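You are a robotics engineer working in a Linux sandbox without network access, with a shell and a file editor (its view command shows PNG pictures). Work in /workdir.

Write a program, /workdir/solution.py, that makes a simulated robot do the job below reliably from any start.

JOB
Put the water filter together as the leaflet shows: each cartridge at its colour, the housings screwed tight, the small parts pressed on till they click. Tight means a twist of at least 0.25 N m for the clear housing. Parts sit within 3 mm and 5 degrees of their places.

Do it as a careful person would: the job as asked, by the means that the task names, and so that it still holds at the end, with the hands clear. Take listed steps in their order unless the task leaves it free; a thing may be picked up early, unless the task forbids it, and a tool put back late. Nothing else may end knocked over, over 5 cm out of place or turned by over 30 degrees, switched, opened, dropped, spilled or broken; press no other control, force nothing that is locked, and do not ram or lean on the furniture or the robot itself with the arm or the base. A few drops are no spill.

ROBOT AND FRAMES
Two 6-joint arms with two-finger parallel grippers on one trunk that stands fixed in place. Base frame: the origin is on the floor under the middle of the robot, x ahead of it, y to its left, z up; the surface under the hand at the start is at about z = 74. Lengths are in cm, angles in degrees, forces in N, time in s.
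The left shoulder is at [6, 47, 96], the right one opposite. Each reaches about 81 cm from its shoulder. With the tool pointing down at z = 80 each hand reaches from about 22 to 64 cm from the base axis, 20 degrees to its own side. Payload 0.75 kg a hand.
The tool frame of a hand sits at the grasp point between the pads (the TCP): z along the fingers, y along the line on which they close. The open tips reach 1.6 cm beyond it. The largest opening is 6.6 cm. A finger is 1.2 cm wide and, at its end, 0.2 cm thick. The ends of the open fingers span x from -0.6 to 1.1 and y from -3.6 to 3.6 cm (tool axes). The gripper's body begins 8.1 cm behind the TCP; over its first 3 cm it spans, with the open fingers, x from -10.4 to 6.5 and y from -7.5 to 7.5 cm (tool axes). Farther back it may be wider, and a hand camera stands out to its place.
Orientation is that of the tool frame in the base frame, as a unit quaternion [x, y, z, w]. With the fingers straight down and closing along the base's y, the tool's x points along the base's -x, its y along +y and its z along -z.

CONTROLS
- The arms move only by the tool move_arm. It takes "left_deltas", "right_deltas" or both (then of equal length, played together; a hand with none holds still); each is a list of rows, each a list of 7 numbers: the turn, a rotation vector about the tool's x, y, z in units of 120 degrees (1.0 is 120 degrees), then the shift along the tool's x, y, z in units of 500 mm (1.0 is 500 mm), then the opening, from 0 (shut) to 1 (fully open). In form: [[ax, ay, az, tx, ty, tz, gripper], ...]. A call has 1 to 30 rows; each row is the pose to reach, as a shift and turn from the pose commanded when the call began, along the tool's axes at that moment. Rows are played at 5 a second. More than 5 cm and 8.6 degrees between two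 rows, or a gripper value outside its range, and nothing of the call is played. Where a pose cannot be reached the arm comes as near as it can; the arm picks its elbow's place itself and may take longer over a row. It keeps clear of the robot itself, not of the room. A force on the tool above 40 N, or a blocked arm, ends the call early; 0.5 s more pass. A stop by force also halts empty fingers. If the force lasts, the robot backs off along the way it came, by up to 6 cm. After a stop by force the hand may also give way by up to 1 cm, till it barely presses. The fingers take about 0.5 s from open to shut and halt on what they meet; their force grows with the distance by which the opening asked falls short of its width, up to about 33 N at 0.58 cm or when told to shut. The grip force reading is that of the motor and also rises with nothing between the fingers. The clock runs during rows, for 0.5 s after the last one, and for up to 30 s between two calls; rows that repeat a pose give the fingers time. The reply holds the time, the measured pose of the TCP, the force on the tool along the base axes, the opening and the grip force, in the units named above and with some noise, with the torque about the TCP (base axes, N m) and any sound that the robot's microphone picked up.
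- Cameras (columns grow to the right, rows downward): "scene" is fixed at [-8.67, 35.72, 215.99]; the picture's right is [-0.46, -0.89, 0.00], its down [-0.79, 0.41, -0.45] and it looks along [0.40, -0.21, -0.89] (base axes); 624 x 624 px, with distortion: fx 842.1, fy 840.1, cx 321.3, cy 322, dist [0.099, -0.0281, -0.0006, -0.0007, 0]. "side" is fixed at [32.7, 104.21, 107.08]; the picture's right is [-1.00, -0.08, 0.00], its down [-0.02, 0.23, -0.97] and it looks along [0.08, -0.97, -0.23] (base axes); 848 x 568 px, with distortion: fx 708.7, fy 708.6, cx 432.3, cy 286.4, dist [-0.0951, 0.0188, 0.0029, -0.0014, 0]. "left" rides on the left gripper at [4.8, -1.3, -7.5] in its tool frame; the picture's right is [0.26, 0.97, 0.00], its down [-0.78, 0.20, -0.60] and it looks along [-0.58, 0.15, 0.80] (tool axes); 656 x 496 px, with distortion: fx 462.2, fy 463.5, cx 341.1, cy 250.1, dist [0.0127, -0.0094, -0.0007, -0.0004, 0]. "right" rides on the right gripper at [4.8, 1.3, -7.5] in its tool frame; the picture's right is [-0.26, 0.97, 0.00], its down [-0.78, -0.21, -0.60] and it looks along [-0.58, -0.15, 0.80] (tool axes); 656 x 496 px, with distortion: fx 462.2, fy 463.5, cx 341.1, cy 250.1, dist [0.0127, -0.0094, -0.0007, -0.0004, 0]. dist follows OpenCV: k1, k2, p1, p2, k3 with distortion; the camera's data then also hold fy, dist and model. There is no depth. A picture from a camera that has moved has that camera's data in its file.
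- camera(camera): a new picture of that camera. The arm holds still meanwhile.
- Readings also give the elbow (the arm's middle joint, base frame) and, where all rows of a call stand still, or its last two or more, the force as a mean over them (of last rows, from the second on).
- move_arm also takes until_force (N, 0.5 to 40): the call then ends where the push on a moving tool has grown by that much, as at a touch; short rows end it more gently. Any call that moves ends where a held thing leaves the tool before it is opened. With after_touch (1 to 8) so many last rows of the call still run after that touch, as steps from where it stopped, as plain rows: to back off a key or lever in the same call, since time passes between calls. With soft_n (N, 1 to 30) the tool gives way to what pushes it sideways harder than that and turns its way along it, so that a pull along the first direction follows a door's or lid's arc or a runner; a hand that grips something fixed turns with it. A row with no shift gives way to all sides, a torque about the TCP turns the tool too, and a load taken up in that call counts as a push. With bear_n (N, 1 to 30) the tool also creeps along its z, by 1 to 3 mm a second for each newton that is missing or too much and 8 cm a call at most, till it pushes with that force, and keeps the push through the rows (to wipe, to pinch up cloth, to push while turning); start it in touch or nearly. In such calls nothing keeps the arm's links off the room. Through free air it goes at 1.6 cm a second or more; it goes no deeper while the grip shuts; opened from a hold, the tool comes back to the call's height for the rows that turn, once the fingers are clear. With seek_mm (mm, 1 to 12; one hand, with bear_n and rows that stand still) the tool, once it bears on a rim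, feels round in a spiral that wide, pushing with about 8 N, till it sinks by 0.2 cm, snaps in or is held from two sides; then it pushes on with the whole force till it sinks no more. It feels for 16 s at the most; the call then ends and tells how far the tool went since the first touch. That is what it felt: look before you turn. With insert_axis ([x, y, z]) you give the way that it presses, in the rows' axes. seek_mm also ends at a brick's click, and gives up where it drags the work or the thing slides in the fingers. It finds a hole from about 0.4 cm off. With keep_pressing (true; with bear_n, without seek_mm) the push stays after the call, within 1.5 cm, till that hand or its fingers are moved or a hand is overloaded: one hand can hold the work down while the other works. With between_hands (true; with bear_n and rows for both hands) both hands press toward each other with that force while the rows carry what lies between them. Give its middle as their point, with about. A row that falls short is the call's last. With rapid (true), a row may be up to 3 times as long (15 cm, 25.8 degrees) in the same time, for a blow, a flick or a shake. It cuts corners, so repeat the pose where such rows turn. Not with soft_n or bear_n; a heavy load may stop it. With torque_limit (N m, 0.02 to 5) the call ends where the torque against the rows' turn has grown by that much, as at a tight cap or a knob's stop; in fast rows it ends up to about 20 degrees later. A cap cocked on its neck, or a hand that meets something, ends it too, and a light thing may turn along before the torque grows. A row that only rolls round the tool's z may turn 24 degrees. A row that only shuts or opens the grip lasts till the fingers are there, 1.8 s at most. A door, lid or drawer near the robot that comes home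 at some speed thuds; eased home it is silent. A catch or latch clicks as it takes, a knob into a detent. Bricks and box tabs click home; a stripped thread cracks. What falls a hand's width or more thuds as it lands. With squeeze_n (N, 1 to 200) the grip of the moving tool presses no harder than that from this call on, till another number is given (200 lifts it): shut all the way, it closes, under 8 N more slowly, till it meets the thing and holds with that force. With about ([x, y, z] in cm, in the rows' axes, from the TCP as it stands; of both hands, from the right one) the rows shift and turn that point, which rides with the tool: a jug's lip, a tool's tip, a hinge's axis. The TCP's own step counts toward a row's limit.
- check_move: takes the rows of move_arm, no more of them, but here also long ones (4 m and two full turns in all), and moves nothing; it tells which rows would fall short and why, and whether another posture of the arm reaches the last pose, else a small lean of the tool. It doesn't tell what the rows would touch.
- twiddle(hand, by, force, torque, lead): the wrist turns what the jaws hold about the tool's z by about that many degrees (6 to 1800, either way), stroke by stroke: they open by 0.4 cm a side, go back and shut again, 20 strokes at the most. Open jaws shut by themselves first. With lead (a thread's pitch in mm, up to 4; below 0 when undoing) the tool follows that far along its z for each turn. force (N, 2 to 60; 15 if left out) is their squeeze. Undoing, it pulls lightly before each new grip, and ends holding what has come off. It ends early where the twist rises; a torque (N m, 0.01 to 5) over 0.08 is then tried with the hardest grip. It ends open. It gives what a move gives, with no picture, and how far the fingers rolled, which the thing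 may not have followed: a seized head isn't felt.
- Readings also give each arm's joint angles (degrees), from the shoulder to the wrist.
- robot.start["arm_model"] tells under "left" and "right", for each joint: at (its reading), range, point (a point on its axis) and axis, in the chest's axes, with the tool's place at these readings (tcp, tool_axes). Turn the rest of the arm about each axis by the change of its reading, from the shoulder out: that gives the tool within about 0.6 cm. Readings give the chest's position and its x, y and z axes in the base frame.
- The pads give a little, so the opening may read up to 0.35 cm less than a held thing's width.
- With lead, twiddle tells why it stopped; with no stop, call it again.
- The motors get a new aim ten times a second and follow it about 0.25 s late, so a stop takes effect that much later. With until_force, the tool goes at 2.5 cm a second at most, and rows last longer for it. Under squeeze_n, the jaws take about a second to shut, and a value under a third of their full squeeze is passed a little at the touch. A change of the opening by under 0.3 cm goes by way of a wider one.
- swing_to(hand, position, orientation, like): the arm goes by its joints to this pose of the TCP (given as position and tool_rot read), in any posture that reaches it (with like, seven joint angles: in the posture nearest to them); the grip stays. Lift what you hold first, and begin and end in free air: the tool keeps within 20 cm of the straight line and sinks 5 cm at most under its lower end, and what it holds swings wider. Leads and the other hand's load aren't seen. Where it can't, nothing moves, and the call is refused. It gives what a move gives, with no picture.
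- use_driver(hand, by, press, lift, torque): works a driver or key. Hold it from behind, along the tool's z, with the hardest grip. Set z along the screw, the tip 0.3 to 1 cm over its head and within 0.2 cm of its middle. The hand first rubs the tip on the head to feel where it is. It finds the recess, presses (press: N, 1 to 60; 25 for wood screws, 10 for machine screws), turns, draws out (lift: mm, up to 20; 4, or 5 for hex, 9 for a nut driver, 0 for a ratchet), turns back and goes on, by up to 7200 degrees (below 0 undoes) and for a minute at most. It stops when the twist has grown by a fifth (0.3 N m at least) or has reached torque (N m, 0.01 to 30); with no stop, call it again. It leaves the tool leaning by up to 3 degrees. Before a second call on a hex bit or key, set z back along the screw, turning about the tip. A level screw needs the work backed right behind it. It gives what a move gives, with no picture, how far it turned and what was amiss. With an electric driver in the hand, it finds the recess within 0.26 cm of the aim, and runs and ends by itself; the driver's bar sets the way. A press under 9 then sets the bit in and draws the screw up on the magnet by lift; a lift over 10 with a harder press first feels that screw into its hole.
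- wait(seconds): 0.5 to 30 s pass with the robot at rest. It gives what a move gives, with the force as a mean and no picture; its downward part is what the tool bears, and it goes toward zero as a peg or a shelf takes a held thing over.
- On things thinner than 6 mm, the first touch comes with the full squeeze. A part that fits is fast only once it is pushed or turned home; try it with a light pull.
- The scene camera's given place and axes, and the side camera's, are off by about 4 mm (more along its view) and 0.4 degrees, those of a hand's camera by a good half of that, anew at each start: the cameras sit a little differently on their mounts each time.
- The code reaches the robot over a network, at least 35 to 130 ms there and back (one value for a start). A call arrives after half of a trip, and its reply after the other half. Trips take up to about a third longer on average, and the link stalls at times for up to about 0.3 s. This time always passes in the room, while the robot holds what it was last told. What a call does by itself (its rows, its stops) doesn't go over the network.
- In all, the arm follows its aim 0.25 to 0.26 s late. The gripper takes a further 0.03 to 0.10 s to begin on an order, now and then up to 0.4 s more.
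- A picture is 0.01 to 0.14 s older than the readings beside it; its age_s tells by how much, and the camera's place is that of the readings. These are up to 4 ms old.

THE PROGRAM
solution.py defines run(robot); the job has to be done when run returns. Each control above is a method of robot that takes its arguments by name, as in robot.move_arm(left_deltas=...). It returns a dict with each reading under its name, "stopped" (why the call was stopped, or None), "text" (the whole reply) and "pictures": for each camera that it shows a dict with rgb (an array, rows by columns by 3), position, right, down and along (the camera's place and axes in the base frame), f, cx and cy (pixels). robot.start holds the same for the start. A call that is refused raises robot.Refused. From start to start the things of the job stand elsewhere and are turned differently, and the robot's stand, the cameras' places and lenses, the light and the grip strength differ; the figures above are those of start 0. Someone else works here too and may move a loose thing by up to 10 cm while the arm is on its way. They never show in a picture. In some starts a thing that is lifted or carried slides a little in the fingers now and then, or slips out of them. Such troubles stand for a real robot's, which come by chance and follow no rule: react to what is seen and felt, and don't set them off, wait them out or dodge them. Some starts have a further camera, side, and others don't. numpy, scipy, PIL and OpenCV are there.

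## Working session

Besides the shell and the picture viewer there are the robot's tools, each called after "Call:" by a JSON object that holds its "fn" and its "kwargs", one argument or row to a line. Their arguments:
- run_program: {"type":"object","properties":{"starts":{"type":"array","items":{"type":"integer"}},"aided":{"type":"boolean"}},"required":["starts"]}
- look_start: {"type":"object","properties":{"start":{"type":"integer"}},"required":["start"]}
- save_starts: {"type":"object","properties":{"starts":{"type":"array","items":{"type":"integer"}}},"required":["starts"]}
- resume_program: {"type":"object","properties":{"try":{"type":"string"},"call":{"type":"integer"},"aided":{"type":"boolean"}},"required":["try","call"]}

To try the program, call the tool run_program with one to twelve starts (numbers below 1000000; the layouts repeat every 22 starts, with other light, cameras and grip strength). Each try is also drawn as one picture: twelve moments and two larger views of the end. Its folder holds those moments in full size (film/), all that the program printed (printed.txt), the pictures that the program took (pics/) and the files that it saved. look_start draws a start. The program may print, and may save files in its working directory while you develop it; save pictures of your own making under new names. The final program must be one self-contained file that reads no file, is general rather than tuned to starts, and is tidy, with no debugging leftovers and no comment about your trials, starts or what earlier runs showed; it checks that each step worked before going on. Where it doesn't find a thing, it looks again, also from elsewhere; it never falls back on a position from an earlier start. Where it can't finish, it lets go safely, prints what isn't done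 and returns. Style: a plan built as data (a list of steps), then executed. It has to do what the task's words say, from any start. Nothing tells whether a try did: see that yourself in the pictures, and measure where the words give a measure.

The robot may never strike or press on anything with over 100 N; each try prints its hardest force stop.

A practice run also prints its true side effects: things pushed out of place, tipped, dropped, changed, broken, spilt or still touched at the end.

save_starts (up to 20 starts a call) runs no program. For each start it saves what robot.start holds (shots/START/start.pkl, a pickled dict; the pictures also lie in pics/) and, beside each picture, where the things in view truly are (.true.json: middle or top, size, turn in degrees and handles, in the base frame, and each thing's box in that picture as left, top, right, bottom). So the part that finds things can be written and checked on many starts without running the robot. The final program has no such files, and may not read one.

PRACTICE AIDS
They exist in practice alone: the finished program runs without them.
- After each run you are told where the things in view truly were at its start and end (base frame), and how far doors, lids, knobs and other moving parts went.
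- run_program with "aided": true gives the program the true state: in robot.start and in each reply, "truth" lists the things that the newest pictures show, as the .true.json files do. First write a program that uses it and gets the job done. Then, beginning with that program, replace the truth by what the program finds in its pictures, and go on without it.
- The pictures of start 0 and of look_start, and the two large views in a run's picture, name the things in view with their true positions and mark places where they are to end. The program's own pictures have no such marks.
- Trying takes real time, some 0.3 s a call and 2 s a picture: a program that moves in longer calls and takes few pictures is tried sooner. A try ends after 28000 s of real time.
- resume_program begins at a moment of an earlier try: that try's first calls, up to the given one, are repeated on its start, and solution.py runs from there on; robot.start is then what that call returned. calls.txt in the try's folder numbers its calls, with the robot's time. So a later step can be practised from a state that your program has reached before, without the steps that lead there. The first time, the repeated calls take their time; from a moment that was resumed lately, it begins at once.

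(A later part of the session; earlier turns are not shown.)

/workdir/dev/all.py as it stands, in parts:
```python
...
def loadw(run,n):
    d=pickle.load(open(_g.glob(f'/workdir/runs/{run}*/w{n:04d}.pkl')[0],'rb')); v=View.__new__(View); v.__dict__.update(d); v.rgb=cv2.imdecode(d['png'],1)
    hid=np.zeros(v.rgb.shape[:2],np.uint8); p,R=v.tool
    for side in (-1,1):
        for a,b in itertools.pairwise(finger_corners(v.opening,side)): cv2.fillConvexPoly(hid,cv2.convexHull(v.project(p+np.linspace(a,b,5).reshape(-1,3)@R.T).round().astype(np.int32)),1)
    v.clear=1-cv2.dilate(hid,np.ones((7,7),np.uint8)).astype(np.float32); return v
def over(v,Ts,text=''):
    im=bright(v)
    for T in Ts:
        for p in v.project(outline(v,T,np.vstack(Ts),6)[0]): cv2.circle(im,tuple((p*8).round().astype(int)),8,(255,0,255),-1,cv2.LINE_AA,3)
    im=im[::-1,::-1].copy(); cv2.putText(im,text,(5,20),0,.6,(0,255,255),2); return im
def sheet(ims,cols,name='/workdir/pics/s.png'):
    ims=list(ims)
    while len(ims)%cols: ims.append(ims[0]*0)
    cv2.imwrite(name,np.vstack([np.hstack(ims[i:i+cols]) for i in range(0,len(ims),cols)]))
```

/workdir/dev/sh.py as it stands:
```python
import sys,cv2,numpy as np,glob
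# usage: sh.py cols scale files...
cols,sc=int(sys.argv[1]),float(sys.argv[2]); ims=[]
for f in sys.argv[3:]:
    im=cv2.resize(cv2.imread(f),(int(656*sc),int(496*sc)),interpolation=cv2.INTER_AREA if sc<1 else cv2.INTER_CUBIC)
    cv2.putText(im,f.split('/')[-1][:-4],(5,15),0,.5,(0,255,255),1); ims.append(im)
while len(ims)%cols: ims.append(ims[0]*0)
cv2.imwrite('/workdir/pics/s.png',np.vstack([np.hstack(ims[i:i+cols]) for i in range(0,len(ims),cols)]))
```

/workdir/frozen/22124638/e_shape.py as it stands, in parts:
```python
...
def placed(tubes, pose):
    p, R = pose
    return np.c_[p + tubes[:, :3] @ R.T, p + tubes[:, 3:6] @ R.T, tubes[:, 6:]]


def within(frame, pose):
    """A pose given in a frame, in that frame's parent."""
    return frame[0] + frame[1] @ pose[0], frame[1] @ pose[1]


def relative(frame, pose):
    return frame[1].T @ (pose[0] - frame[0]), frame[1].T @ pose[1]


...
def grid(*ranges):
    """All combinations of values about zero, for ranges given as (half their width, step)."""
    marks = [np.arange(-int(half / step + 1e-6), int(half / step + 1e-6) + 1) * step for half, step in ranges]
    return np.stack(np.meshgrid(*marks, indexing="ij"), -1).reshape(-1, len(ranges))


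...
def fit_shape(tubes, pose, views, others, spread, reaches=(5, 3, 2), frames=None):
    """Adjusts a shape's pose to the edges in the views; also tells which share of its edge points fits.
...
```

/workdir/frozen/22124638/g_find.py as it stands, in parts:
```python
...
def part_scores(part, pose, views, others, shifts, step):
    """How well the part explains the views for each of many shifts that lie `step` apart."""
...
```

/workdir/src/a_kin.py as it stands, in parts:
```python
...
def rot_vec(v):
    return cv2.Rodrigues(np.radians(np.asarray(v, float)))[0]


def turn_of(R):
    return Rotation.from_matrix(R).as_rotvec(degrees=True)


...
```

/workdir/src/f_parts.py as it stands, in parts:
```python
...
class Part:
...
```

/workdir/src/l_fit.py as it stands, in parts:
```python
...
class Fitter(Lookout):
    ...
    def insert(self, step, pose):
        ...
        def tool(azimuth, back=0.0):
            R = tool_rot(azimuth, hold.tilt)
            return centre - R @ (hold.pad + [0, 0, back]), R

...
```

```bash
cd /workdir; cat src/l_fit.py; cat dev/all.py dev/hook.py
```

```text
# ---------------------------------------------------------------- handling parts

# The offsets at which a part is offered to its seat, one after the other.
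PECKS = [np.zeros(3)] + [radius * heading(137.5 * k) for k, radius in enumerate(np.linspace(0.08, 0.3, 13))]
# A seal goes over its socket far side first: how far ahead, how high and how much it leans.
SEAL_PATH = ((0.3, 2.2, 7), (0.3, 1.5, 7), (0.1, 1.25, 7), (-0.08, 1.0, 7), (0, 0.6, 4), (0, 0.2, 0))
TIGHT = 0.3  # N m


class Fitter(Lookout):
    """Takes parts, carries them and fits them."""

    def __init__(self, robot):
        super().__init__(robot)
        self.journey = None

    def look_in_hand(self):
        """Measures how the part lies in the fingers."""
        view, part, (p, R), pad = self.look(), self.part, self.held, self.journey.hold.pad
        if self.arm.opening < self.journey.hold.width - 0.7:
            raise Trouble(f"the {part.name} has left the hand")
        shifts, found = grid((0.9, 0.15), (0, 1), (0.9, 0.15)), []
        for roll, pitch in itertools.product((-5, 0, 5) if part.kind == "seal" else (0,), range(-30, 31, 3)):
            pose = pad + rot_vec([roll, pitch, 0]) @ (p - pad), rot_vec([roll, pitch, 0]) @ R
            scores = part_scores(part, within(view.tool, pose), [view], NOTHING, shifts @ view.tool[1].T, 0.2)
            found.append((scores.max(), (pose[0] + shifts[scores.argmax()], pose[1])))
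        found.sort(key=lambda item: -item[0])

        def fit(pose, tilt):
            spread = [0.15, 0.15, 0.15, tilt, tilt, 3 if part.kind in POINTED else 0.01]
            change, share = fit_shape(part.shape, (np.zeros(3), np.eye(3)), [view], NOTHING, spread, (10, 6, 4, 3, 2),
                                      [within(view.tool, pose)])
            return within(pose, change), share

        steady = fit(self.held, 0.01)
        slid = max((fit(pose, 3) for _, pose in found[:5]), key=lambda result: result[1])
        self.held, share = slid if slid[1] > 1.15 * steady[1] + 0.02 else steady
        note('in hand', steady[0][0] - p, round(steady[1], 2), 'free', slid[0][0] - p, turn_of(slid[0][1] @ R.T), round(slid[1], 2), 'SLID' * (share > steady[1]))
        shot(view, [placed(placed(part.shape, self.held), view.tool)], 'held')

    def pick(self, journey):
        """Looks at the part and takes it, unless it lies otherwise than the journey supposed."""
        part, hold, arm, before = journey.part, journey.hold, journey.arm, journey.part.pose
        note('pick', part.name, part.pose[0], arm.hand, hold.height, hold.tilt, SPINS[journey.spin], journey.cost, journey.straight)
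        if journey.cost == np.inf:
            raise Trouble(f"no hand can bring the {part.name} there")
        self.use(arm)
        if journey.straight and self.measured_by is not arm:
            self.inspect(part.kind, self.room.seat(journey.step))
        views = self.observe(placed(part.shape, part.pose), self.room.tubes([part]),
                             1 + (part.kind in POINTED or self.room.astray(part)))
        self.locate(part, views, 1.5)
        self.watch()
        if norm(part.pose[0] - before[0]) > 1.2 or norm(turn_of(part.pose[1] @ before[1].T)) > 9:
            return
        arm.set_grip(hold.opening(TO_PICK))
        self.travel(self.reach(journey.grasp(4)))
        self.locate(part, views + [self.look()], 0.5)
        self.glide(journey.grasp(3))
        self.glide(journey.grasp(), 0.7)
        arm.settle(*journey.grasp(), 0.15, 0.12, 2)
        if heights(*journey.grasp(), FULL_OPENING)[0] < self.room.floor + 0.05:
            arm.press(self.reach(journey.grasp()), 1.5)
        note('at grasp', *arm.error(*journey.grasp()), arm.force)
        arm.set_grip(0, squeeze_n=200)
        note('closed', arm.opening, hold.width, *arm.error(*journey.grasp()))
        if not -0.55 < arm.opening - hold.width < 0.3:
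            raise Trouble(f"the fingers did not close well on the {part.name}")
        p, R = relative(arm.pose, part.pose)
        self.journey, self.part, part.pose = journey, part, None
        self.held = p - [0, (p + hold.height * R[:, 2])[1], 0], R
        self.glide((arm.pose[0] + journey.rise * UP, arm.pose[1]), 1.0)
        self.look_in_hand()

    def over(self, pose, height, offset=0.0):
        """The tool's pose that holds the part this far above a pose."""
        return self.journey.hold.letting_go(tool_for((pose[0] + height * UP + offset, pose[1]), self.held), pose)

    def height_over(self, pose):
        return within(self.arm.pose, self.held)[0][2] - pose[0][2]

    def back_off(self, opening):
        """Opens the fingers and draws them back."""
        self.arm.relax()
        self.arm.set_grip(opening)
        self.part, (p, R) = None, self.arm.pose
        self.glide((p - 4 * R[:, 2], R), 1.0)

    def set_down(self, pose):
        self.travel(self.reach(self.over(pose, LIFT)))
        self.watch()
        self.look_in_hand()
        self.glide(self.over(pose, 0.6), 1.0)
        self.glide(self.over(pose, 0), 0.25)
        self.arm.press(self.reach(self.over(pose, 0)), 1.5)
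        note('set down', within(self.arm.pose, self.held)[0] - pose[0], self.arm.force)
        self.room.put(self.part, (np.r_[within(self.arm.pose, self.held)[0][:2], pose[0][2]], pose[1]))
        self.back_off(self.journey.hold.opening(TO_LEAVE))

    def offer_seal(self, pose, offset):
        """Hooks the seal over its socket with the far side first, or with the near side if the arm is stretched."""
        R = self.over(pose, 0)[1]
        for ahead in np.outer([1, -1], unit((R[:, 2] - R[:, 0]) * [1, 1, 0])):
            path = [self.over((pose[0] + forth * ahead, rot_vec(lean * np.cross(UP, ahead)) @ pose[1]), height, offset)
                    for forth, height, lean in SEAL_PATH]
            if all(inverse(self.arm.hand, *tool)[2] > 28 for tool in path):
                break
        self.glide(path[0], 0.5)
        self.arm.settle(*path[0], 0.05, 0.15)
        for tool in path[1:]:
            self.glide(tool, 0.2)
        self.look_in_hand()
        p, R = within(self.arm.pose, self.held)
        note('seal at', p - pose[0], R[:, 2], self.arm.force, ahead)
        return p[2] - pose[0][2] + SHAPES["seal"][0, 7] * norm(R[:2, 2]) < 1.2

    def offer(self, pose, offset):
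        """Lowers the part on to its seat, this far off its middle; tells if it went home."""
        kind, arm = self.part.kind, self.arm
        lip = SEATS[kind].lip - SEATS[kind].leave
        self.glide(self.over(pose, lip + 0.6, offset), 0.5)
        arm.settle(*self.over(pose, lip + 0.6, offset), 0.05, 0.15)
        self.glide(self.over(pose, lip - 0.75, offset), 0.25)
        note('offer', offset, within(arm.pose, self.held)[0] - pose[0], lip, arm.force)
        if self.height_over(pose) > lip - 0.3:
            return False
        if lip > 2:
            self.glide(self.over(pose, 0.8, offset), 0.8)
            arm.settle(*self.over(pose, 0.8, offset), 0.07, 0.2, 2)
        self.glide(self.over(pose, 0, offset), 0.25)
        arm.heard = ""
        for force in (5, 9, 13, 18, 24) if kind in POSTS else (2,) if kind == "housing" else (6,):
            arm.press(self.reach(self.over(pose, 0, offset)), force)
            note('press', force, within(arm.pose, self.held)[0] - pose[0], arm.force, arm.heard)
            if "snap" in arm.heard:
                return True
        return kind not in POSTS and self.height_over(pose) < 0.35

    def insert(self, step, pose):
        part, rise = self.part, rise_from(step.kind)
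        higher = self.over(pose, rise + 1)
        self.travel(self.reach(higher if self.arm.solve(*higher) is not None else self.over(pose, rise)))
        self.watch()
        for count, offset in enumerate(PECKS):
            if count % 3 == 0 or step.kind == "seal":
                self.glide(self.over(pose, rise), 0.7)
                self.look_in_hand()
            if (self.offer_seal if step.kind == "seal" else self.offer)(pose, offset):
                part.step, part.seat = step, self.room.seat(step)
                self.back_off(self.journey.hold.opening(TO_LEAVE))
                return
            self.arm.relax()
        raise Trouble(f"the {part.name} does not go on")

    def measure_seated(self, part):
        """The pose on the base in which the hand's camera shows a part that has been put on its seat."""
        room, (p, R), seat = self.room, part.seat, SEATS[part.kind]
        views = self.inspect(part.kind, part.seat, part)
        others = room.tubes([part])
        heights_ = np.arange(seat.end, min(seat.lip, seat.leave + 1.5) + 0.2, 0.3)
        guesses = [(np.r_[p[:2], z], R) for z in heights_]
        if part.kind == "seal":
            guesses += [(np.r_[p[:2], 0.7], rot_vec(14 * heading(way))) for way in range(0, 360, 45)]
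        spread = [0.15, 0.15, 0.2, *[3 if part.kind == "seal" else 0.01 if part.kind in POSTS else 0.6] * 2,
                  5 if part.kind in POINTED else 0.01]
        fits = [fit_shape(part.shape, within(room.base, guess), views, others, spread, (7, 4, 3, 2))
                for guess in guesses]
        pose, share = max(fits, key=lambda fit: fit[1])
        score = best_near(part, [pose], views, others, 0.15)[0]
        note('seated', part.name, relative(room.base, pose)[0] - [*part.step.at, seat.end], turn_of(relative(room.base, pose)[1] @ R.T), share, score)
        [shot(view, [placed(part.shape, pose)], 'seated') for view in views]
        if share < 0.15 or score < 0.1:
            part.seat = None
            raise Trouble(f"the {part.name} is not on its seat")
        return relative(room.base, pose)

    def check(self, part):
        """Makes sure that the part is where it is to end; if not, it counts as loose again."""
        p, R = self.room.seat(part.step)
        aim = p + (SEATS[part.kind].end - SEATS[part.kind].leave) * UP, R
        found = self.measure_seated(part)
        if norm(found[0] - aim[0]) > 0.28 or norm(turn_of(found[1] @ R.T)) > 4.5:
            part.seat, part.pose = None, within(self.room.base, found)
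            raise Trouble(f"the {part.name} sits amiss")
        part.seat = found if part.kind == "cartridge" else aim

    def turn(self, part, force):
        """Turns a housing by strokes, for about a turn; tells if it came tight."""
        centre = within(self.room.base, part.seat)[0]
        arm, hold, first, last = turning_range(self.arms, self.room, (centre, np.eye(3)), self.room.points())
        self.use(arm)
        if self.measured_by is not arm:
            self.inspect(part.kind, part.seat, part)
        centre = within(self.room.base, (np.r_[part.step.at, part.seat[0][2]], np.eye(3)))[0] + hold.height * UP

        def tool(azimuth, back=0.0):
            R = tool_rot(azimuth, hold.tilt)
            return centre - R @ (hold.pad + [0, 0, back]), R

        def azimuth():
            return first + wrap(bearing(arm.pose[1][:, 1]) - 90 - first)

        def sweep(end, push=0, **options):
            marks = np.linspace(azimuth(), end, 2 + int(abs(end - azimuth()) / 6))[1:]
            return arm.follow([self.reach(tool(mark)) for mark in marks], 1, -push * UP, **options)

        def centred():
            p, R = arm.pose
            return centre + 0.6 * R[:, 1] * [1, 1, 0] * (R[:, 1] @ (p + R @ hold.pad - centre))

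        self.travel(self.reach(tool(first, 4)))
        self.glide(tool(first), 0.7)
        turned = stops = 0
        while True:
            arm.set_grip(0, squeeze_n=200)
            if abs(arm.opening - hold.width) > 0.55:
                raise Trouble("the fingers did not close well on the housing")
            centre = centred()
            if stops == 2:
                sweep(first - 12, 2)
                note('firm', first - azimuth(), arm.torque)
                break
            free = sweep(last, force, torque_limit=TIGHT)
            stroke = first - azimuth()
            note('stroke', free, round(stroke), arm.pose[0] + arm.pose[1] @ hold.pad - centre, centre, arm.force, arm.torque, arm.opening)
            stops = 0 if free else stops + 1 if stroke < 18 else 1
            turned += max(stroke, 15)
            centre = centred() - THREAD_PITCH * stroke / 360 * UP
            if turned > 380 and not stops:
                break
            arm.relax()
            arm.set_grip(FULL_OPENING)
            sweep(first)
        self.back_off(FULL_OPENING)
        return stops == 2

    def tighten(self, part):
        seat = SEATS[part.kind]
        for _ in range(6):
            before = part.seat[0][2]
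            tight = self.turn(part, 5 if before > seat.leave - 0.15 else 2)
            found = self.measure_seated(part)
            part.seat = np.r_[part.step.at, found[0][2]], np.eye(3)
            if tight and found[0][2] < seat.end + 0.15:
                return
            if found[0][2] > seat.leave - 0.12:
                part.seat, part.pose = None, within(self.room.base, found)
                raise Trouble("the housing has not caught its thread")
        raise Trouble("the housing does not come tight")

    def carry(self, step=None):
        """Takes the held part to its next stop."""
        pose, final = self.journey.next_stop(self.held, step is not None)
        if final:
            self.insert(step, pose)
        else:
            self.set_down(pose)

    def fit(self, step):
        """Carries out a step of the plan, from wherever it has got to."""
        for _ in range(12):
            fitted = [part for part in self.room.parts if part.seat and part.step == step]
            if fitted:
                return (self.tighten if step.kind == "housing" else self.check)(fitted[0])
            if self.part:
                self.carry(step)
                continue
            parts = [part for part in self.room.loose() if (part.kind, part.colour) == (step.kind, step.colour)]
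            if not parts:
                self.look_round()
                raise Trouble(f"the {step.colour} {step.kind} had to be sought")
            amiss = [part for part in parts if beyond_base(self.room.base, part.pose[0]) < 0]
            self.pick(choose_journey(self.arms, self.room, amiss or parts, step))
        raise Trouble("the part does not get to its seat")

    def draw_base_near(self):
        """Pulls the base toward the arms if a seat is out of their reach."""
        far = too_far(self.room.base).max() > 1.5
        for _ in range(8):
            pull = far and too_far(self.room.base).max() > 0.5 and choose_pull(self.arms, self.room)
            note('too far', too_far(self.room.base), pull and (pull[0].hand, pull[1][0], pull[2]))
            if not pull:
                return
            arm, (p, R), shift, poses = pull
            blocking = [part for part in self.room.loose() if self.blocks(part, pull)]
            if blocking and not self.part:
                self.pick(Journey(self.arms, self.room, blocking[0]))
            if blocking or self.part:
                if self.part:
                    self.carry()
                continue
            self.use(arm)
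            self.travel(self.reach((p - 4 * R[:, 2], R)))
            self.watch()
            self.glide((p, R), 0.7)
            arm.set_grip(0, squeeze_n=200)
            for lead in np.arange(0.5, norm(shift) + 4, 0.7):
                along = p + lead * unit(shift)
                arm.follow([self.reach((along, R))], 1, 15 * unit(shift))
                done = (arm.pose[0] - p) @ unit(shift)
                note('pull', lead, arm.pose[0] - p, arm.force, arm.opening)
                if done > norm(shift) - 0.2 or arm.opening < 4:
                    break
            self.room.base = poses[int(np.clip(round(2 * done), 0, len(poses) - 1))]
            self.back_off(FULL_OPENING)
            self.inspect("socket", (np.r_[SOCKETS[1], 0], np.eye(3)))

    def blocks(self, part, pull):
        """Whether a loose part is in the way of a pull on the base."""
        arm, (p, R), shift, poses = pull
        points = shell(placed(part.shape, part.pose))
        postures = [arm.solve(at, R) for at in (p - 4 * R[:, 2], p, p + shift)]
        return (min(beyond_base(pose, points).min() for pose in poses[1:]) < min(1, beyond_base(poses[0], points).min())
                or any(clearance(arm, q, points, 0, FULL_OPENING, NOTHING) < 1 for q in postures if q is not None))

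    def recover(self):
        """Gets the hand clear after a trouble and looks at the table anew."""
        arm, (p, R) = self.arm, self.arm.pose
        if self.part and arm.opening < self.journey.hold.width - 0.7:
            self.part = None
        arm.relax()
        if not self.part:
            arm.set_grip(max(arm.grip * FULL_OPENING, arm.opening + TO_LEAVE))
        away = rise_from(self.part.kind) * UP if self.part else -4 * R[:, 2]
        arm.follow(arm.line((p, R), (p + away, R), 1.0) or [arm.q])
        self.look_again()
# development only: loads the source parts into this module
import glob as _g, pickle, time, sys, json, types, os
_SRC=os.environ.get('SRC','/workdir/src')
def note(*a): pass
def shot(*a): pass
for _f in sorted(_g.glob(_SRC+'/*.py')): exec(compile(open(_f).read(),_f,'exec'))
np.set_printoptions(precision=2,suppress=True,linewidth=220)
def bright(v,g=.75): return np.clip((v.rgb/np.asarray(v.white))**g*235,0,255).astype(np.uint8)[...,::-1].copy()
def loadw(run,n):
    d=pickle.load(open(_g.glob(f'/workdir/runs/{run}*/w{n:04d}.pkl')[0],'rb')); v=View.__new__(View); v.__dict__.update(d); v.rgb=cv2.imdecode(d['png'],1)
    hid=np.zeros(v.rgb.shape[:2],np.uint8); p,R=v.tool
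    for side in (-1,1):
        for a,b in itertools.pairwise(finger_corners(v.opening,side)): cv2.fillConvexPoly(hid,cv2.convexHull(v.project(p+np.linspace(a,b,5).reshape(-1,3)@R.T).round().astype(np.int32)),1)
    v.clear=1-cv2.dilate(hid,np.ones((7,7),np.uint8)).astype(np.float32); return v
def over(v,Ts,text=''):
    im=bright(v)
    for T in Ts:
        for p in v.project(outline(v,T,np.vstack(Ts),6)[0]): cv2.circle(im,tuple((p*8).round().astype(int)),8,(255,0,255),-1,cv2.LINE_AA,3)
    im=im[::-1,::-1].copy(); cv2.putText(im,text,(5,20),0,.6,(0,255,255),2); return im
def sheet(ims,cols,name='/workdir/pics/s.png'):
    ims=list(ims)
    while len(ims)%cols: ims.append(ims[0]*0)
    cv2.imwrite(name,np.vstack([np.hstack(ims[i:i+cols]) for i in range(0,len(ims),cols)]))
# development only: logs every call of the robot
import pickle,time,glob,io,os,numpy as np
_f=open('log.txt','w'); T0=time.time()
np.set_printoptions(precision=2,suppress=True,linewidth=220)
def say(*a): print(*a,file=_f,flush=True)
class Spy:
    def __init__(s,r): s._r=r; s.start=r.start; s.Refused=r.Refused; s.n=0; s.t=r.start.get('time_s',0); s.last=r.start; s.truth=r.start.get('truth'); s.out=open('calls.pkl','wb'); s.keep('start',{},r.start)
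    def keep(s,name,kw,o):
        pickle.dump((name,kw,{k:({c:{a:b for a,b in d.items() if a!='rgb'} for c,d in v.items()} if k=='pictures' else v) for k,v in o.items()}),s.out); s.out.flush()
    def __getattr__(s,name):
        f=getattr(s._r,name)
        def g(**kw):
            o=f(**kw); s.n+=1; s.keep(name,kw,o); s.t=o.get('time_s',s.t); s.last=o; s.truth=o.get('truth',s.truth)
            extra=[l for l in o['text'].split('\n') if not l.startswith(('left_','right_','chest','time_s','truth')) and 'joints allow' not in l]
            if extra and name!='camera': say(f'   [{s.n} t={s.t}]',' | '.join(extra)[:400])
            return o
        return g
class _P(pickle.Pickler):
    def persistent_id(s,o): return 'robot' if isinstance(o,Spy) else None
def checkpoint(robot,state,name=''):
    with open(f'ck_{robot.n}.pkl','wb') as f: _P(f).dump(state)
    say(f'== checkpoint {robot.n} t={robot.t} real={time.time()-T0:.0f} {name}')
def restore(robot,run,n):
    class U(pickle.Unpickler):
        def persistent_load(s,i): return robot
    robot.n=n
    return U(open(f'/workdir/runs/{run}/ck_{n}.pkl','rb')).load()
```

```bash
cd /workdir; ls runs/025_start4 | head -150 | tr '\n' ' '; python dev/sh.py 3 0.7 runs/025_start4/v0246_held.jpg runs/025_start4/v0250_held.jpg runs/025_start4/v0258_held.jpg runs/025_start4/v0218_held.jpg runs/025_start4/v0268_seated.jpg runs/025_start4/v0270_seated.jpg
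```

```text
calls.pkl calls.txt ck_135.pkl ck_170.pkl ck_202.pkl ck_233.pkl ck_40.pkl ck_78.pkl film film.png log.txt pics printed.txt solution.py v0046_locate.jpg v0050_locate.jpg v0055_held.jpg v0060_held.jpg v0071_held.jpg v0076_seated.jpg v0078_seated.jpg v0080_locate.jpg v0084_locate.jpg v0090_held.jpg v0094_held.jpg v0105_held.jpg v0108_held.jpg v0116_held.jpg v0119_held.jpg v0128_held.jpg v0133_seated.jpg v0135_seated.jpg v0137_locate.jpg v0141_locate.jpg v0148_held.jpg v0152_held.jpg v0163_held.jpg v0168_seated.jpg v0170_seated.jpg v0172_locate.jpg v0176_locate.jpg v0183_held.jpg v0187_held.jpg v0200_seated.jpg v0202_seated.jpg v0204_locate.jpg v0208_locate.jpg v0214_held.jpg v0218_held.jpg v0231_seated.jpg v0233_seated.jpg v0235_locate.jpg v0239_locate.jpg v0246_held.jpg v0250_held.jpg v0258_held.jpg v0268_seated.jpg v0270_seated.jpg v0279_locate.jpg v0284_locate.jpg v0288_locate.jpg v0297_locate.jpg v0301_locate.jpg v0310_locate.jpg v0315_locate.jpg v0319_locate.jpg v0332_locate.jpg v0336_locate.jpg v0349_locate.jpg v0353_locate.jpg w0042.pkl w0044.pkl w0046.pkl w0050.pkl w0055.pkl w0060.pkl w0071.pkl w0076.pkl w0078.pkl w0080.pkl w0084.pkl w0090.pkl w0094.pkl w0105.pkl w0108.pkl w0116.pkl w0119.pkl w0128.pkl w0133.pkl w0135.pkl w0137.pkl w0141.pkl w0148.pkl w0152.pkl w0163.pkl w0168.pkl w0170.pkl w0172.pkl w0176.pkl w0183.pkl w0187.pkl w0200.pkl w0202.pkl w0204.pkl w0208.pkl w0214.pkl w0218.pkl w0231.pkl w0233.pkl w0235.pkl w0239.pkl w0246.pkl w0250.pkl w0258.pkl w0268.pkl w0270.pkl w0277.pkl w0279.pkl w0282.pkl w0284.pkl w0288.pkl w0295.pkl w0297.pkl w0301.pkl w0308.pkl w0310.pkl w0313.pkl w0315.pkl w0319.pkl w0330.pkl w0332.pkl w0336.pkl w0347.pkl w0349.pkl w0353.pkl 
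```

```bash
cd /workdir; cat runs/025_start1/log.txt | cut -c1-200 | grep -v " found " | head -300
```

```text
  44 survey 0.32 0.82 [56.83 -1.06 77.73] -90.18 ([-0.11 -0.00 -0.22 0.97 2.01 0.09] [-1.16 -0.12 -0.01 3.46 1.16 1.58])
== checkpoint 44 t=54.5 real=69 None mem=492 cpu=12
  44 too far [0 0 0 0 0 0 0] False
  44 early ()
== checkpoint 44 t=54.5 real=70 ('seal', 'red', (-3.5, 2.5), 0) mem=492 cpu=13
  44 pick red seal [48.80 36.55 75.73] left 0.19 34 90 0.48 True
  48 base [0.00 -0.08 -0.05] 0.02 0.69
  50 locate red seal [-0.12 0.00 -0.04] [0.00 0.00 -0.00] 0.85 0.86 1.00
  54 locate red seal [0.04 0.04 0.02] [0.00 -0.00 0.00] 0.61 0.76 1.00
  57 at grasp [-0.03 -0.03 0.05] [0.20 0.17 -0.08] [0.40 0.20 1.30]
  58 closed 5.75 5.86 [0.05 -0.17 0.08] [-0.11 -0.08 -0.21]
  60 in hand [0.10 0.06 -0.07] 0.17 free [-0.26 0.01 0.11] [4.26 -0.49 0.58] 0.81 SLID
  60 next stop 0.31 [59.35 2.35 77.68] True
  64 in hand [0.01 -0.00 -0.01] 0.75 free [0.05 -0.01 -0.09] [-0.10 0.50 -0.10] 0.76 
  74 in hand [0.00 -0.00 -0.00] 0.67 free [0.02 -0.00 -0.04] [-0.06 0.25 0.06] 0.67 
  74 seal at [0.01 -0.11 1.14] [-0.00 0.01 1.00] [-5.70 4.80 0.30] [-0.69 0.72 0.00]
  81 base [0.01 0.02 -0.01] -0.01 0.70
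  81 seated red seal [-0.06 0.03 0.03] [-0.47 0.42 -0.00] 0.77 0.94
== checkpoint 81 t=119.7 real=129 ('seal', 'red', (5.0, 2.5), 0) mem=492 cpu=19
  81 pick red seal [57.90 36.73 75.73] left 0.19 26 90 8.48 False
  83 locate red seal [-0.16 -0.10 -0.03] [-0.00 0.00 -0.00] 0.85 0.87 1.00
  87 locate red seal [0.04 0.06 0.04] [0.00 0.00 0.00] 0.57 0.77 1.00
  90 at grasp [-0.11 0.03 -0.12] [0.50 0.20 0.02] [-2.30 1.30 1.70]
  91 closed 5.73 5.86 [-0.09 -0.06 -0.10] [0.11 0.18 -0.20]
  93 in hand [-0.02 -0.13 -0.15] 0.24 free [-0.23 -0.02 -0.21] [7.49 -0.14 -1.42] 0.77 SLID
  93 next stop 8.20 [27.50 13.00 74.13] False
  96 in hand [-0.00 -0.00 0.01] 0.77 free [-0.05 0.00 0.09] [0.17 -0.64 0.66] 0.78 
  99 set down [0.02 -0.22 1.04] [0.20 -0.70 3.00]
 102 pick red seal [27.52 12.78 74.13] right 0.19 34 120 3.14 True
 107 base [-0.00 0.03 0.01] -0.25 0.68
 109 locate red seal [0.07 0.10 -0.00] [-0.00 0.00 0.00] 0.90 0.95 1.00
 113 locate red seal [0.01 0.03 -0.02] [-0.00 0.00 -0.00] 0.89 0.85 0.89
 116 at grasp [-0.04 0.13 -0.05] [0.02 -0.03 0.46] [0.50 -0.90 5.10]
 117 closed 5.70 5.86 [0.03 0.14 -0.05] [0.22 -0.01 0.19]
 119 in hand [0.01 0.00 0.23] 0.21 free [-0.23 -0.01 -0.01] [1.09 0.44 -0.77] 0.85 SLID
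 119 next stop 0.00 [59.31 -6.10 77.67] True
 123 in hand [0.00 0.00 -0.00] 0.79 free [0.00 -0.00 0.00] [1.64 -0.10 2.28] 0.80 
 131 in hand [0.01 0.01 -0.06] 0.36 free [-0.14 0.03 -0.34] [1.33 -6.97 -0.71] 0.40 
 131 seal at [-0.04 0.01 0.28] [0.00 0.00 1.00] [7.30 5.20 -2.40] [0.77 0.64 -0.00]
 138 base [0.01 0.02 0.01] 0.00 0.72
 138 seated red seal [0.00 -0.06 -0.01] [-0.45 -0.19 -0.00] 0.71 0.90
== checkpoint 138 t=201.7 real=210 ('seal', 'red', (-12.0, 2.5), 0) mem=492 cpu=28
 138 pick red seal [66.82 36.90 75.73] left 0.19 34 290 0.22 True
 143 base [-0.01 -0.05 -0.01] 0.27 0.71
 145 locate red seal [-0.06 -0.14 -0.02] [-0.00 0.00 -0.00] 0.85 0.86 1.00
 149 locate red seal [-0.05 -0.02 0.07] [-0.00 0.00 0.00] 0.71 0.68 1.00
 152 at grasp [-0.07 0.12 -0.06] [-0.00 0.03 0.32] [-0.80 0.00 1.30]
 153 closed 5.77 5.86 [-0.07 0.12 -0.06] [0.01 -0.02 0.23]
 155 in hand [-0.05 0.02 -0.01] 0.24 free [-0.17 0.04 -0.11] [-5.30 -0.96 0.24] 0.85 SLID
 155 next stop 0.00 [59.37 10.87 77.67] True
 159 in hand [-0.06 -0.20 0.06] 0.23 free [0.03 0.01 -0.13] [-6.41 1.44 1.20] 0.76 SLID
 170 in hand [0.00 0.00 0.00] 0.74 free [0.01 -0.00 -0.02] [0.29 0.17 0.44] 0.76 
 170 seal at [0.05 0.07 1.43] [-0.00 -0.00 1.00] [5.30 -2.50 -0.10] [0.89 -0.46 -0.00]
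 173 in hand [0.00 -0.00 -0.00] 0.77 free [0.01 -0.00 -0.02] [0.26 0.16 0.47] 0.78 
 184 in hand [0.00 0.00 -0.01] 0.76 free [0.02 -0.00 -0.03] [0.24 0.21 0.47] 0.78 
 184 seal at [0.12 -0.13 1.45] [-0.00 -0.00 1.00] [4.80 -2.70 -2.60] [0.89 -0.46 -0.00]
 187 in hand [-0.00 -0.00 -0.00] 0.79 free [0.00 -0.00 -0.01] [0.20 0.11 0.52] 0.79 
 197 in hand [0.00 0.00 -0.00] 0.77 free [0.00 0.00 -0.01] [0.18 0.11 0.54] 0.79 
 197 seal at [0.05 0.04 1.45] [0.00 -0.00 1.00] [5.40 -3.60 -0.70] [0.89 -0.46 -0.00]
 200 in hand [0.00 0.00 -0.00] 0.77 free [0.00 0.00 -0.00] [0.14 0.09 0.57] 0.78 
 209 in hand [0.00 -0.00 -0.01] 0.78 free [0.01 -0.00 -0.03] [0.15 0.17 0.55] 0.78 
 209 seal at [0.04 -0.10 1.44] [0.00 -0.00 1.00] [5.20 -3.90 -1.40] [0.89 -0.46 -0.00]
 212 in hand [-0.00 0.00 0.00] 0.78 free [-0.00 0.00 0.00] [0.11 0.05 0.60] 0.78 
 223 in hand [0.00 -0.00 -0.01] 0.76 free [-0.01 0.00 0.03] [-0.26 -0.25 0.24] 0.76 
 223 seal at [0.21 0.11 1.46] [-0.00 -0.00 1.00] [4.90 -3.40 -1.40] [0.89 -0.46 -0.00]
 226 in hand [-0.00 0.00 0.00] 0.79 free [-0.00 0.00 0.00] [0.07 0.05 0.63] 0.79 
 237 in hand [0.01 -0.01 -0.02] 0.73 free [-0.00 -0.00 0.00] [0.05 -0.12 0.69] 0.78 
 237 seal at [-0.25 0.09 1.45] [-0.00 -0.00 1.00] [6.30 -3.90 -1.60] [0.89 -0.46 -0.00]
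 240 in hand [0.00 0.02 -0.04] 0.65 free [-0.02 0.02 0.02] [-0.23 -0.11 0.89] 0.76 
 251 in hand [0.01 0.00 -0.05] 0.56 free [-0.05 0.01 0.07] [-0.80 -0.45 0.66] 0.75 SLID
 251 seal at [0.41 -0.12 1.48] [-0.02 -0.01 1.00] [4.40 -2.50 0.10] [0.89 -0.46 -0.00]
 254 in hand [-0.00 -0.00 -0.00] 0.77 free [0.01 -0.00 -0.03] [0.27 0.25 0.50] 0.79 
 262 in hand [0.01 0.00 -0.03] 0.74 free [0.01 0.00 -0.03] [0.05 0.20 0.67] 0.78 
 262 seal at [0.10 0.09 1.51] [-0.01 0.00 1.00] [5.20 -3.70 0.40] [0.88 -0.47 -0.00]
 265 in hand [-0.00 0.00 0.00] 0.76 free [-0.02 0.00 0.03] [-0.32 -0.12 0.25] 0.78 
 274 in hand [0.01 0.00 -0.03] 0.69 free [-0.02 0.00 0.02] [-0.47 -0.18 0.37] 0.77 
 274 seal at [-0.01 -0.22 1.55] [-0.00 -0.00 1.00] [5.90 -2.90 -1.80] [0.88 -0.47 -0.00]
 277 in hand [-0.00 -0.00 -0.00] 0.70 free [-0.01 -0.00 0.01] [-0.18 0.17 0.85] 0.80 
   [278 t=356.6] stopped in row 3 (left hand): the held thing left the tool; the commanded pose is now the measured one
 278 TROUBLE the arm was stopped
 283 pick red seal [58.97 7.62 77.67] left 0.19 34 280 4.22 True
 287 locate red seal [-0.25 0.30 0.84] [12.18 -9.77 -0.24] 0.60 0.56 1.00
 288 pick red seal [58.71 7.92 78.51] left 0.19 34 280 3.15 True
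 292 locate red seal [-0.28 -0.03 0.27] [0.98 1.86 0.00] 0.88 0.93 1.00
 296 locate red seal [0.00 -0.01 -0.00] [-0.08 -0.32 -0.00] 0.90 0.87 0.64
 300 at grasp [0.03 0.30 -0.58] [0.45 0.36 0.16] [-2.90 2.00 0.80]
 301 closed 0.00 5.86 [0.03 0.31 -0.40] [0.46 0.25 -0.03]
 301 TROUBLE the fingers did not close well on the red seal
 306 pick red seal [58.43 7.89 78.78] left 0.19 34 280 0.62 True
 310 locate red seal [-0.03 0.02 0.02] [0.52 0.05 0.00] 0.84 0.89 1.00
 314 locate red seal [0.01 -0.01 -0.01] [0.15 -0.21 -0.00] 0.82 0.81 1.00
 318 at grasp [0.12 0.19 -0.11] [0.27 -0.24 0.05] [0.70 -1.30 3.00]
 319 closed 5.81 5.86 [0.14 0.13 -0.03] [0.10 -0.24 0.17]
 321 in hand [0.00 0.02 0.04] 0.52 free [-0.01 0.02 0.07] [0.91 0.11 -0.61] 0.75 SLID
 321 next stop 0.01 [59.37 10.87 77.67] True
 325 in hand [0.00 -0.01 0.01] 0.76 free [0.02 -0.01 -0.03] [-0.13 0.18 0.04] 0.78 
 336 in hand [0.02 -0.01 -0.06] 0.40 free [-0.09 0.00 -0.22] [-2.83 -4.01 -1.36] 0.43 
 336 seal at [0.08 -0.05 0.63] [0.00 0.00 1.00] [4.60 -3.70 -1.60] [0.86 -0.50 -0.00]
 343 base [-0.01 -0.01 -0.01] 0.01 0.75
 343 seated red seal [0.02 0.00 0.04] [-0.39 0.44 -0.00] 0.78 0.95
== checkpoint 343 t=442.3 real=481 ('cartridge', 'black', (-3.5, 2.5), 0) mem=492 cpu=47
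 343 pick black cartridge [64.37 22.55 74.13] left 6.00 41 30 0.49 True
 345 locate black cartridge [0.03 0.04 -0.07] [0.00 -0.00 0.00] 0.81 0.90 1.00
 349 locate black cartridge [-0.03 0.01 0.08] [-0.00 -0.00 0.00] 0.57 0.83 0.68
 352 at grasp [0.09 -0.05 0.09] [0.28 -0.28 -0.33] [-4.90 2.80 1.90]
 353 closed 3.73 3.90 [0.01 -0.07 0.07] [0.19 -0.17 -0.36]
 355 in hand [-0.07 0.01 0.09] 0.80 free [-0.07 0.02 0.09] [-0.06 0.09 0.06] 0.82 
 355 next stop 0.00 [59.35 2.36 77.66] True
 359 in hand [0.00 0.00 0.01] 0.81 free [0.01 0.01 0.00] [-0.07 0.12 0.06] 0.83 
 365 offer [0.00 0.00 0.00] [-0.03 0.03 0.63] 1.50 [-1.00 0.90 0.80]
 367 press 6 [0.07 -0.04 -0.02] [6.00 -5.20 10.70] 
 374 base [0.00 0.01 0.03] -0.17 0.60
 374 seated black cartridge [0.00 -0.02 -0.03] [0.30 -0.03 0.00] 0.88 0.77
== checkpoint 374 t=483.1 real=519 ('cartridge', 'orange', (5.0, 2.5), 0) mem=492 cpu=49
 374 pick orange cartridge [67.53 6.63 74.13] left 6.00 48 320 9.13 False
 376 locate orange cartridge [-0.03 0.04 -0.01] [0.00 -0.00 0.00] 0.74 0.76 1.00
 380 locate orange cartridge [0.00 0.00 0.02] [-0.00 -0.00 0.00] 0.72 0.74 0.64
 382 at grasp [-0.03 -0.03 -0.11] [-0.14 0.22 -0.35] [-6.80 4.30 0.60]
 383 closed 3.81 3.90 [-0.01 0.26 -0.15] [0.03 0.29 0.49]
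 385 in hand [-0.22 0.00 0.19] 0.71 free [-0.20 0.01 0.11] [0.01 1.72 -0.02] 0.74 
 385 next stop 5.42 [39.50 -3.50 74.13] False
 388 in hand [-0.00 0.01 0.02] 0.75 free [-0.04 0.03 0.06] [-0.06 -0.13 0.06] 0.76 
 391 set down [0.07 -0.24 -0.14] [-1.50 -0.70 6.90]
 394 pick orange cartridge [39.57 -3.74 74.13] right 6.00 34 90 0.17 True
 399 base [0.00 0.06 -0.02] -0.42 0.67
 401 locate orange cartridge [0.21 -0.14 -0.06] [0.00 -0.00 0.00] 0.71 0.80 1.00
 405 locate orange cartridge [0.04 0.03 -0.03] [0.00 -0.00 -0.00] 0.80 0.77 0.63
 409 at grasp [0.03 -0.02 0.08] [0.05 -0.15 0.20] [2.40 2.90 -1.70]
 410 closed 3.80 3.90 [0.03 -0.07 -0.10] [-0.29 -0.10 0.00]
 412 in hand [-0.07 -0.02 -0.02] 0.75 free [-0.08 -0.01 -0.00] [-0.14 0.03 0.10] 0.76 
 412 next stop 0.00 [59.28 -6.09 77.67] True
 416 in hand [-0.00 -0.01 0.01] 0.75 free [0.04 0.02 -0.02] [-0.20 0.29 0.15] 0.74 
 422 offer [0.00 0.00 0.00] [-0.00 -0.05 0.75] 1.50 [-0.60 -1.10 1.30]
 424 press 6 [0.02 -0.07 -0.07] [3.10 2.60 8.00] 
 431 base [-0.00 -0.01 -0.00] -0.05 0.70
 431 seated orange cartridge [-0.04 0.08 -0.03] [0.17 -0.05 0.00] 0.82 0.87
== checkpoint 431 t=564.5 real=591 ('cartridge', 'white', (-12.0, 2.5), 0) mem=492 cpu=53
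 431 pick white cartridge [37.25 16.60 74.13] left 6.00 26 70 0.06 True
 436 base [-0.01 -0.07 -0.01] 0.57 0.66
 438 locate white cartridge [-0.20 -0.02 -0.04] [-0.00 -0.00 0.00] 0.51 0.81 1.00
 442 locate white cartridge [0.09 -0.04 -0.06] [-0.00 -0.00 0.00] 0.61 0.77 0.83
 446 at grasp [-0.11 0.08 0.00] [-0.10 0.06 -0.13] [2.70 -3.90 -1.30]
 447 closed 3.76 3.90 [-0.10 0.08 -0.02] [-0.05 -0.02 -0.11]
 449 in hand [-0.04 -0.00 0.04] 0.57 free [-0.01 -0.05 0.02] [0.72 0.54 -0.35] 0.70 SLID
 449 next stop 0.00 [59.38 10.86 77.66] True
 453 in hand [0.00 0.00 0.00] 0.68 free [0.02 0.00 -0.01] [-0.05 0.13 -0.02] 0.67 
 459 offer [0.00 0.00 0.00] [-0.02 0.04 0.84] 1.50 [-1.40 -0.20 0.40]
 461 press 6 [-0.02 -0.01 -0.03] [5.20 -2.90 10.90] 
 468 base [0.02 -0.00 -0.02] 0.04 0.74
 468 seated white cartridge [-0.00 -0.03 0.00] [0.22 -0.01 0.00] 0.82 0.82
== checkpoint 468 t=620.6 real=643 ('end cap', 'blue', (-3.5, 2.5), 0) mem=492 cpu=56
stopped
== end t=620.6 real=643
```

View /workdir/pics/s.png

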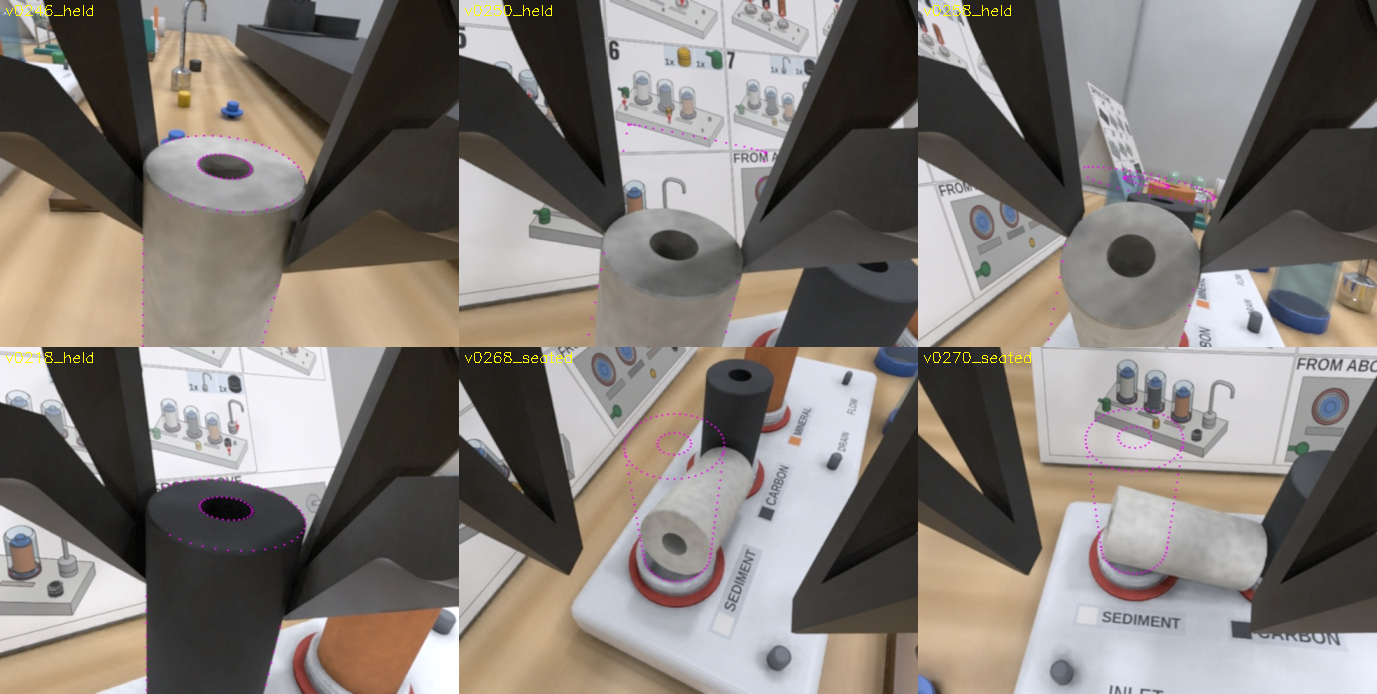

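```bash
cd /workdir; export OMP_NUM_THREADS=1 OPENBLAS_NUM_THREADS=1; cat > /tmp/t1.py <<'E'
import sys; sys.path.insert(0,'/workdir/dev')
from all import *
part=Part('cartridge','white'); ims=[]
v0=loadw('025_start4',246); held=v0.held; pad=np.array([.3,0,.6])
print(held[0],turn_of(held[1]))
for n in (246,250,258):
    view=loadw('025_start4',n); p,R=held; t=time.time()
    sh=grid((1.0,.25),(0,1),(3,.25)); found=[]
    for pitch in range(-40,41,5):
        pose=pad+rot_vec([0,pitch,0])@(p-pad),rot_vec([0,pitch,0])@R
        ax=pose[1][:,2]; S=sh@np.array([np.cross([0,1,0],ax),[0,1,0],ax])
        sc=part_scores(part,within(view.tool,pose),[view],NOTHING,S@view.tool[1].T,.3)
        found.append((sc.max(),pitch,sh[sc.argmax()],(pose[0]+S[sc.argmax()],pose[1])))
    found.sort(key=lambda i:-i[0]); print(n,time.time()-t,view.opening)
    res=[]
    for f in found[:5]:
        ch,share=fit_shape(part.shape,(np.zeros(3),np.eye(3)),[view],NOTHING,[.15,.15,.15,3,3,.01],(10,6,4,3,2),[within(view.tool,f[3])])
        q=within(f[3],ch); res.append((share,q)); print('  ',round(f[0],2),f[1],f[2],round(share,2),relative(q,(pad,np.eye(3)))[0],turn_of(q[1]@R.T),'world axis',(view.tool[1]@q[1])[:,2])
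    q=max(res,key=lambda r:r[0])[1]
    ims.append(over(view,[placed(placed(part.shape,q),view.tool)],str(n)))
sheet(ims,3)
E
python /tmp/t1.py; sed -n 245,262p runs/025_start4/calls.txt | cut -c1-150
```

```text
[ 3.1  -0.01  6.05] [-133.15  -92.53   30.8 ]
246 0.14245867729187012 3.7
   0.69 0 [0.25 0.   0.  ] 0.7 [-0.06 -0.04  6.05] [-0.    0.39  0.  ] world axis [-0.01 -0.01  1.  ]
   0.57 -5 [ 0.75  0.   -0.25] 0.35 [0.24 0.69 6.45] [ 1.14 -3.3  -0.49] world axis [0.03 0.04 1.  ]
   0.54 25 [1.   0.   0.25] 0.27 [0.25 0.78 5.96] [ 0.54 24.53 -0.43] world axis [-0.14 -0.39  0.91]
   0.53 5 [0. 0. 0.] 0.64 [-0.06 -0.15  6.01] [ 0.22  0.97 -0.13] world axis [-0.01 -0.02  1.  ]
   0.51 10 [0.75 0.   0.  ] 0.23 [0.24 0.51 6.02] [-0.69  8.8   0.41] world axis [-0.07 -0.14  0.99]
250 0.11596155166625977 3.68
   0.43 5 [ 0.25  0.   -2.5 ] 0.52 [-0.01 -0.02  8.49] [-0.61  4.87  0.33] world axis [ 0.05 -0.04  1.  ]
   0.43 25 [0.75 0.   0.75] 0.29 [0.18 0.58 5.46] [-0.23 24.79  0.18] world axis [ 0.34 -0.21  0.92]
   0.42 0 [ 0.75  0.   -3.  ] 0.29 [0.17 0.59 9.11] [ 0.09  0.09 -0.05] world axis [-0.02  0.01  1.  ]
   0.4 20 [0.75 0.   0.5 ] 0.63 [0.54 0.82 5.61] [-3.86 22.95  2.83] world axis [ 0.27 -0.26  0.93]
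   0.37 15 [0.25 0.   0.5 ] 0.24 [0.06 0.19 5.64] [-0.4  15.86  0.27] world axis [ 0.21 -0.13  0.97]
258 0.11259651184082031 3.68
   0.55 -20 [-0.5   0.   -2.25] 0.75 [-0.2  -0.52  8.59] [  0.46 -17.51  -0.13] world axis [0.02 0.65 0.76]
   0.51 -15 [-0.5   0.   -2.25] 0.67 [-0.2  -0.52  8.57] [  0.51 -16.45  -0.18] world axis [0.02 0.63 0.77]
   0.49 -35 [-0.5  0.  -3. ] 0.31 [-0.29 -0.62  9.03] [  0.84 -37.96  -0.14] world axis [0.03 0.87 0.49]
   0.49 -25 [-0.5  0.  -2.5] 0.48 [-0.23 -0.53  8.62] [  1.78 -23.85  -0.43] world axis [0.05 0.73 0.69]
   0.47 -40 [-0.75  0.   -2.5 ] 0.38 [-0.33 -0.65  8.69] [  0.74 -38.67  -0.08] world axis [0.03 0.88 0.48]
245 331.4 s move_arm
246 331.4 s camera
247 336.4 s move_arm
248 336.5 s camera
249 337.7 s move_arm
250 337.7 s camera
251 338.7 s move_arm
252 339.8 s move_arm
253 343.6 s move_arm
254 343.7 s camera
255 347.7 s move_arm
256 347.8 s camera
257 349.0 s move_arm
258 349.0 s camera
259 350.2 s move_arm
260 351.1 s move_arm
261 353.1 s move_arm
262 354.7 s move_arm
```

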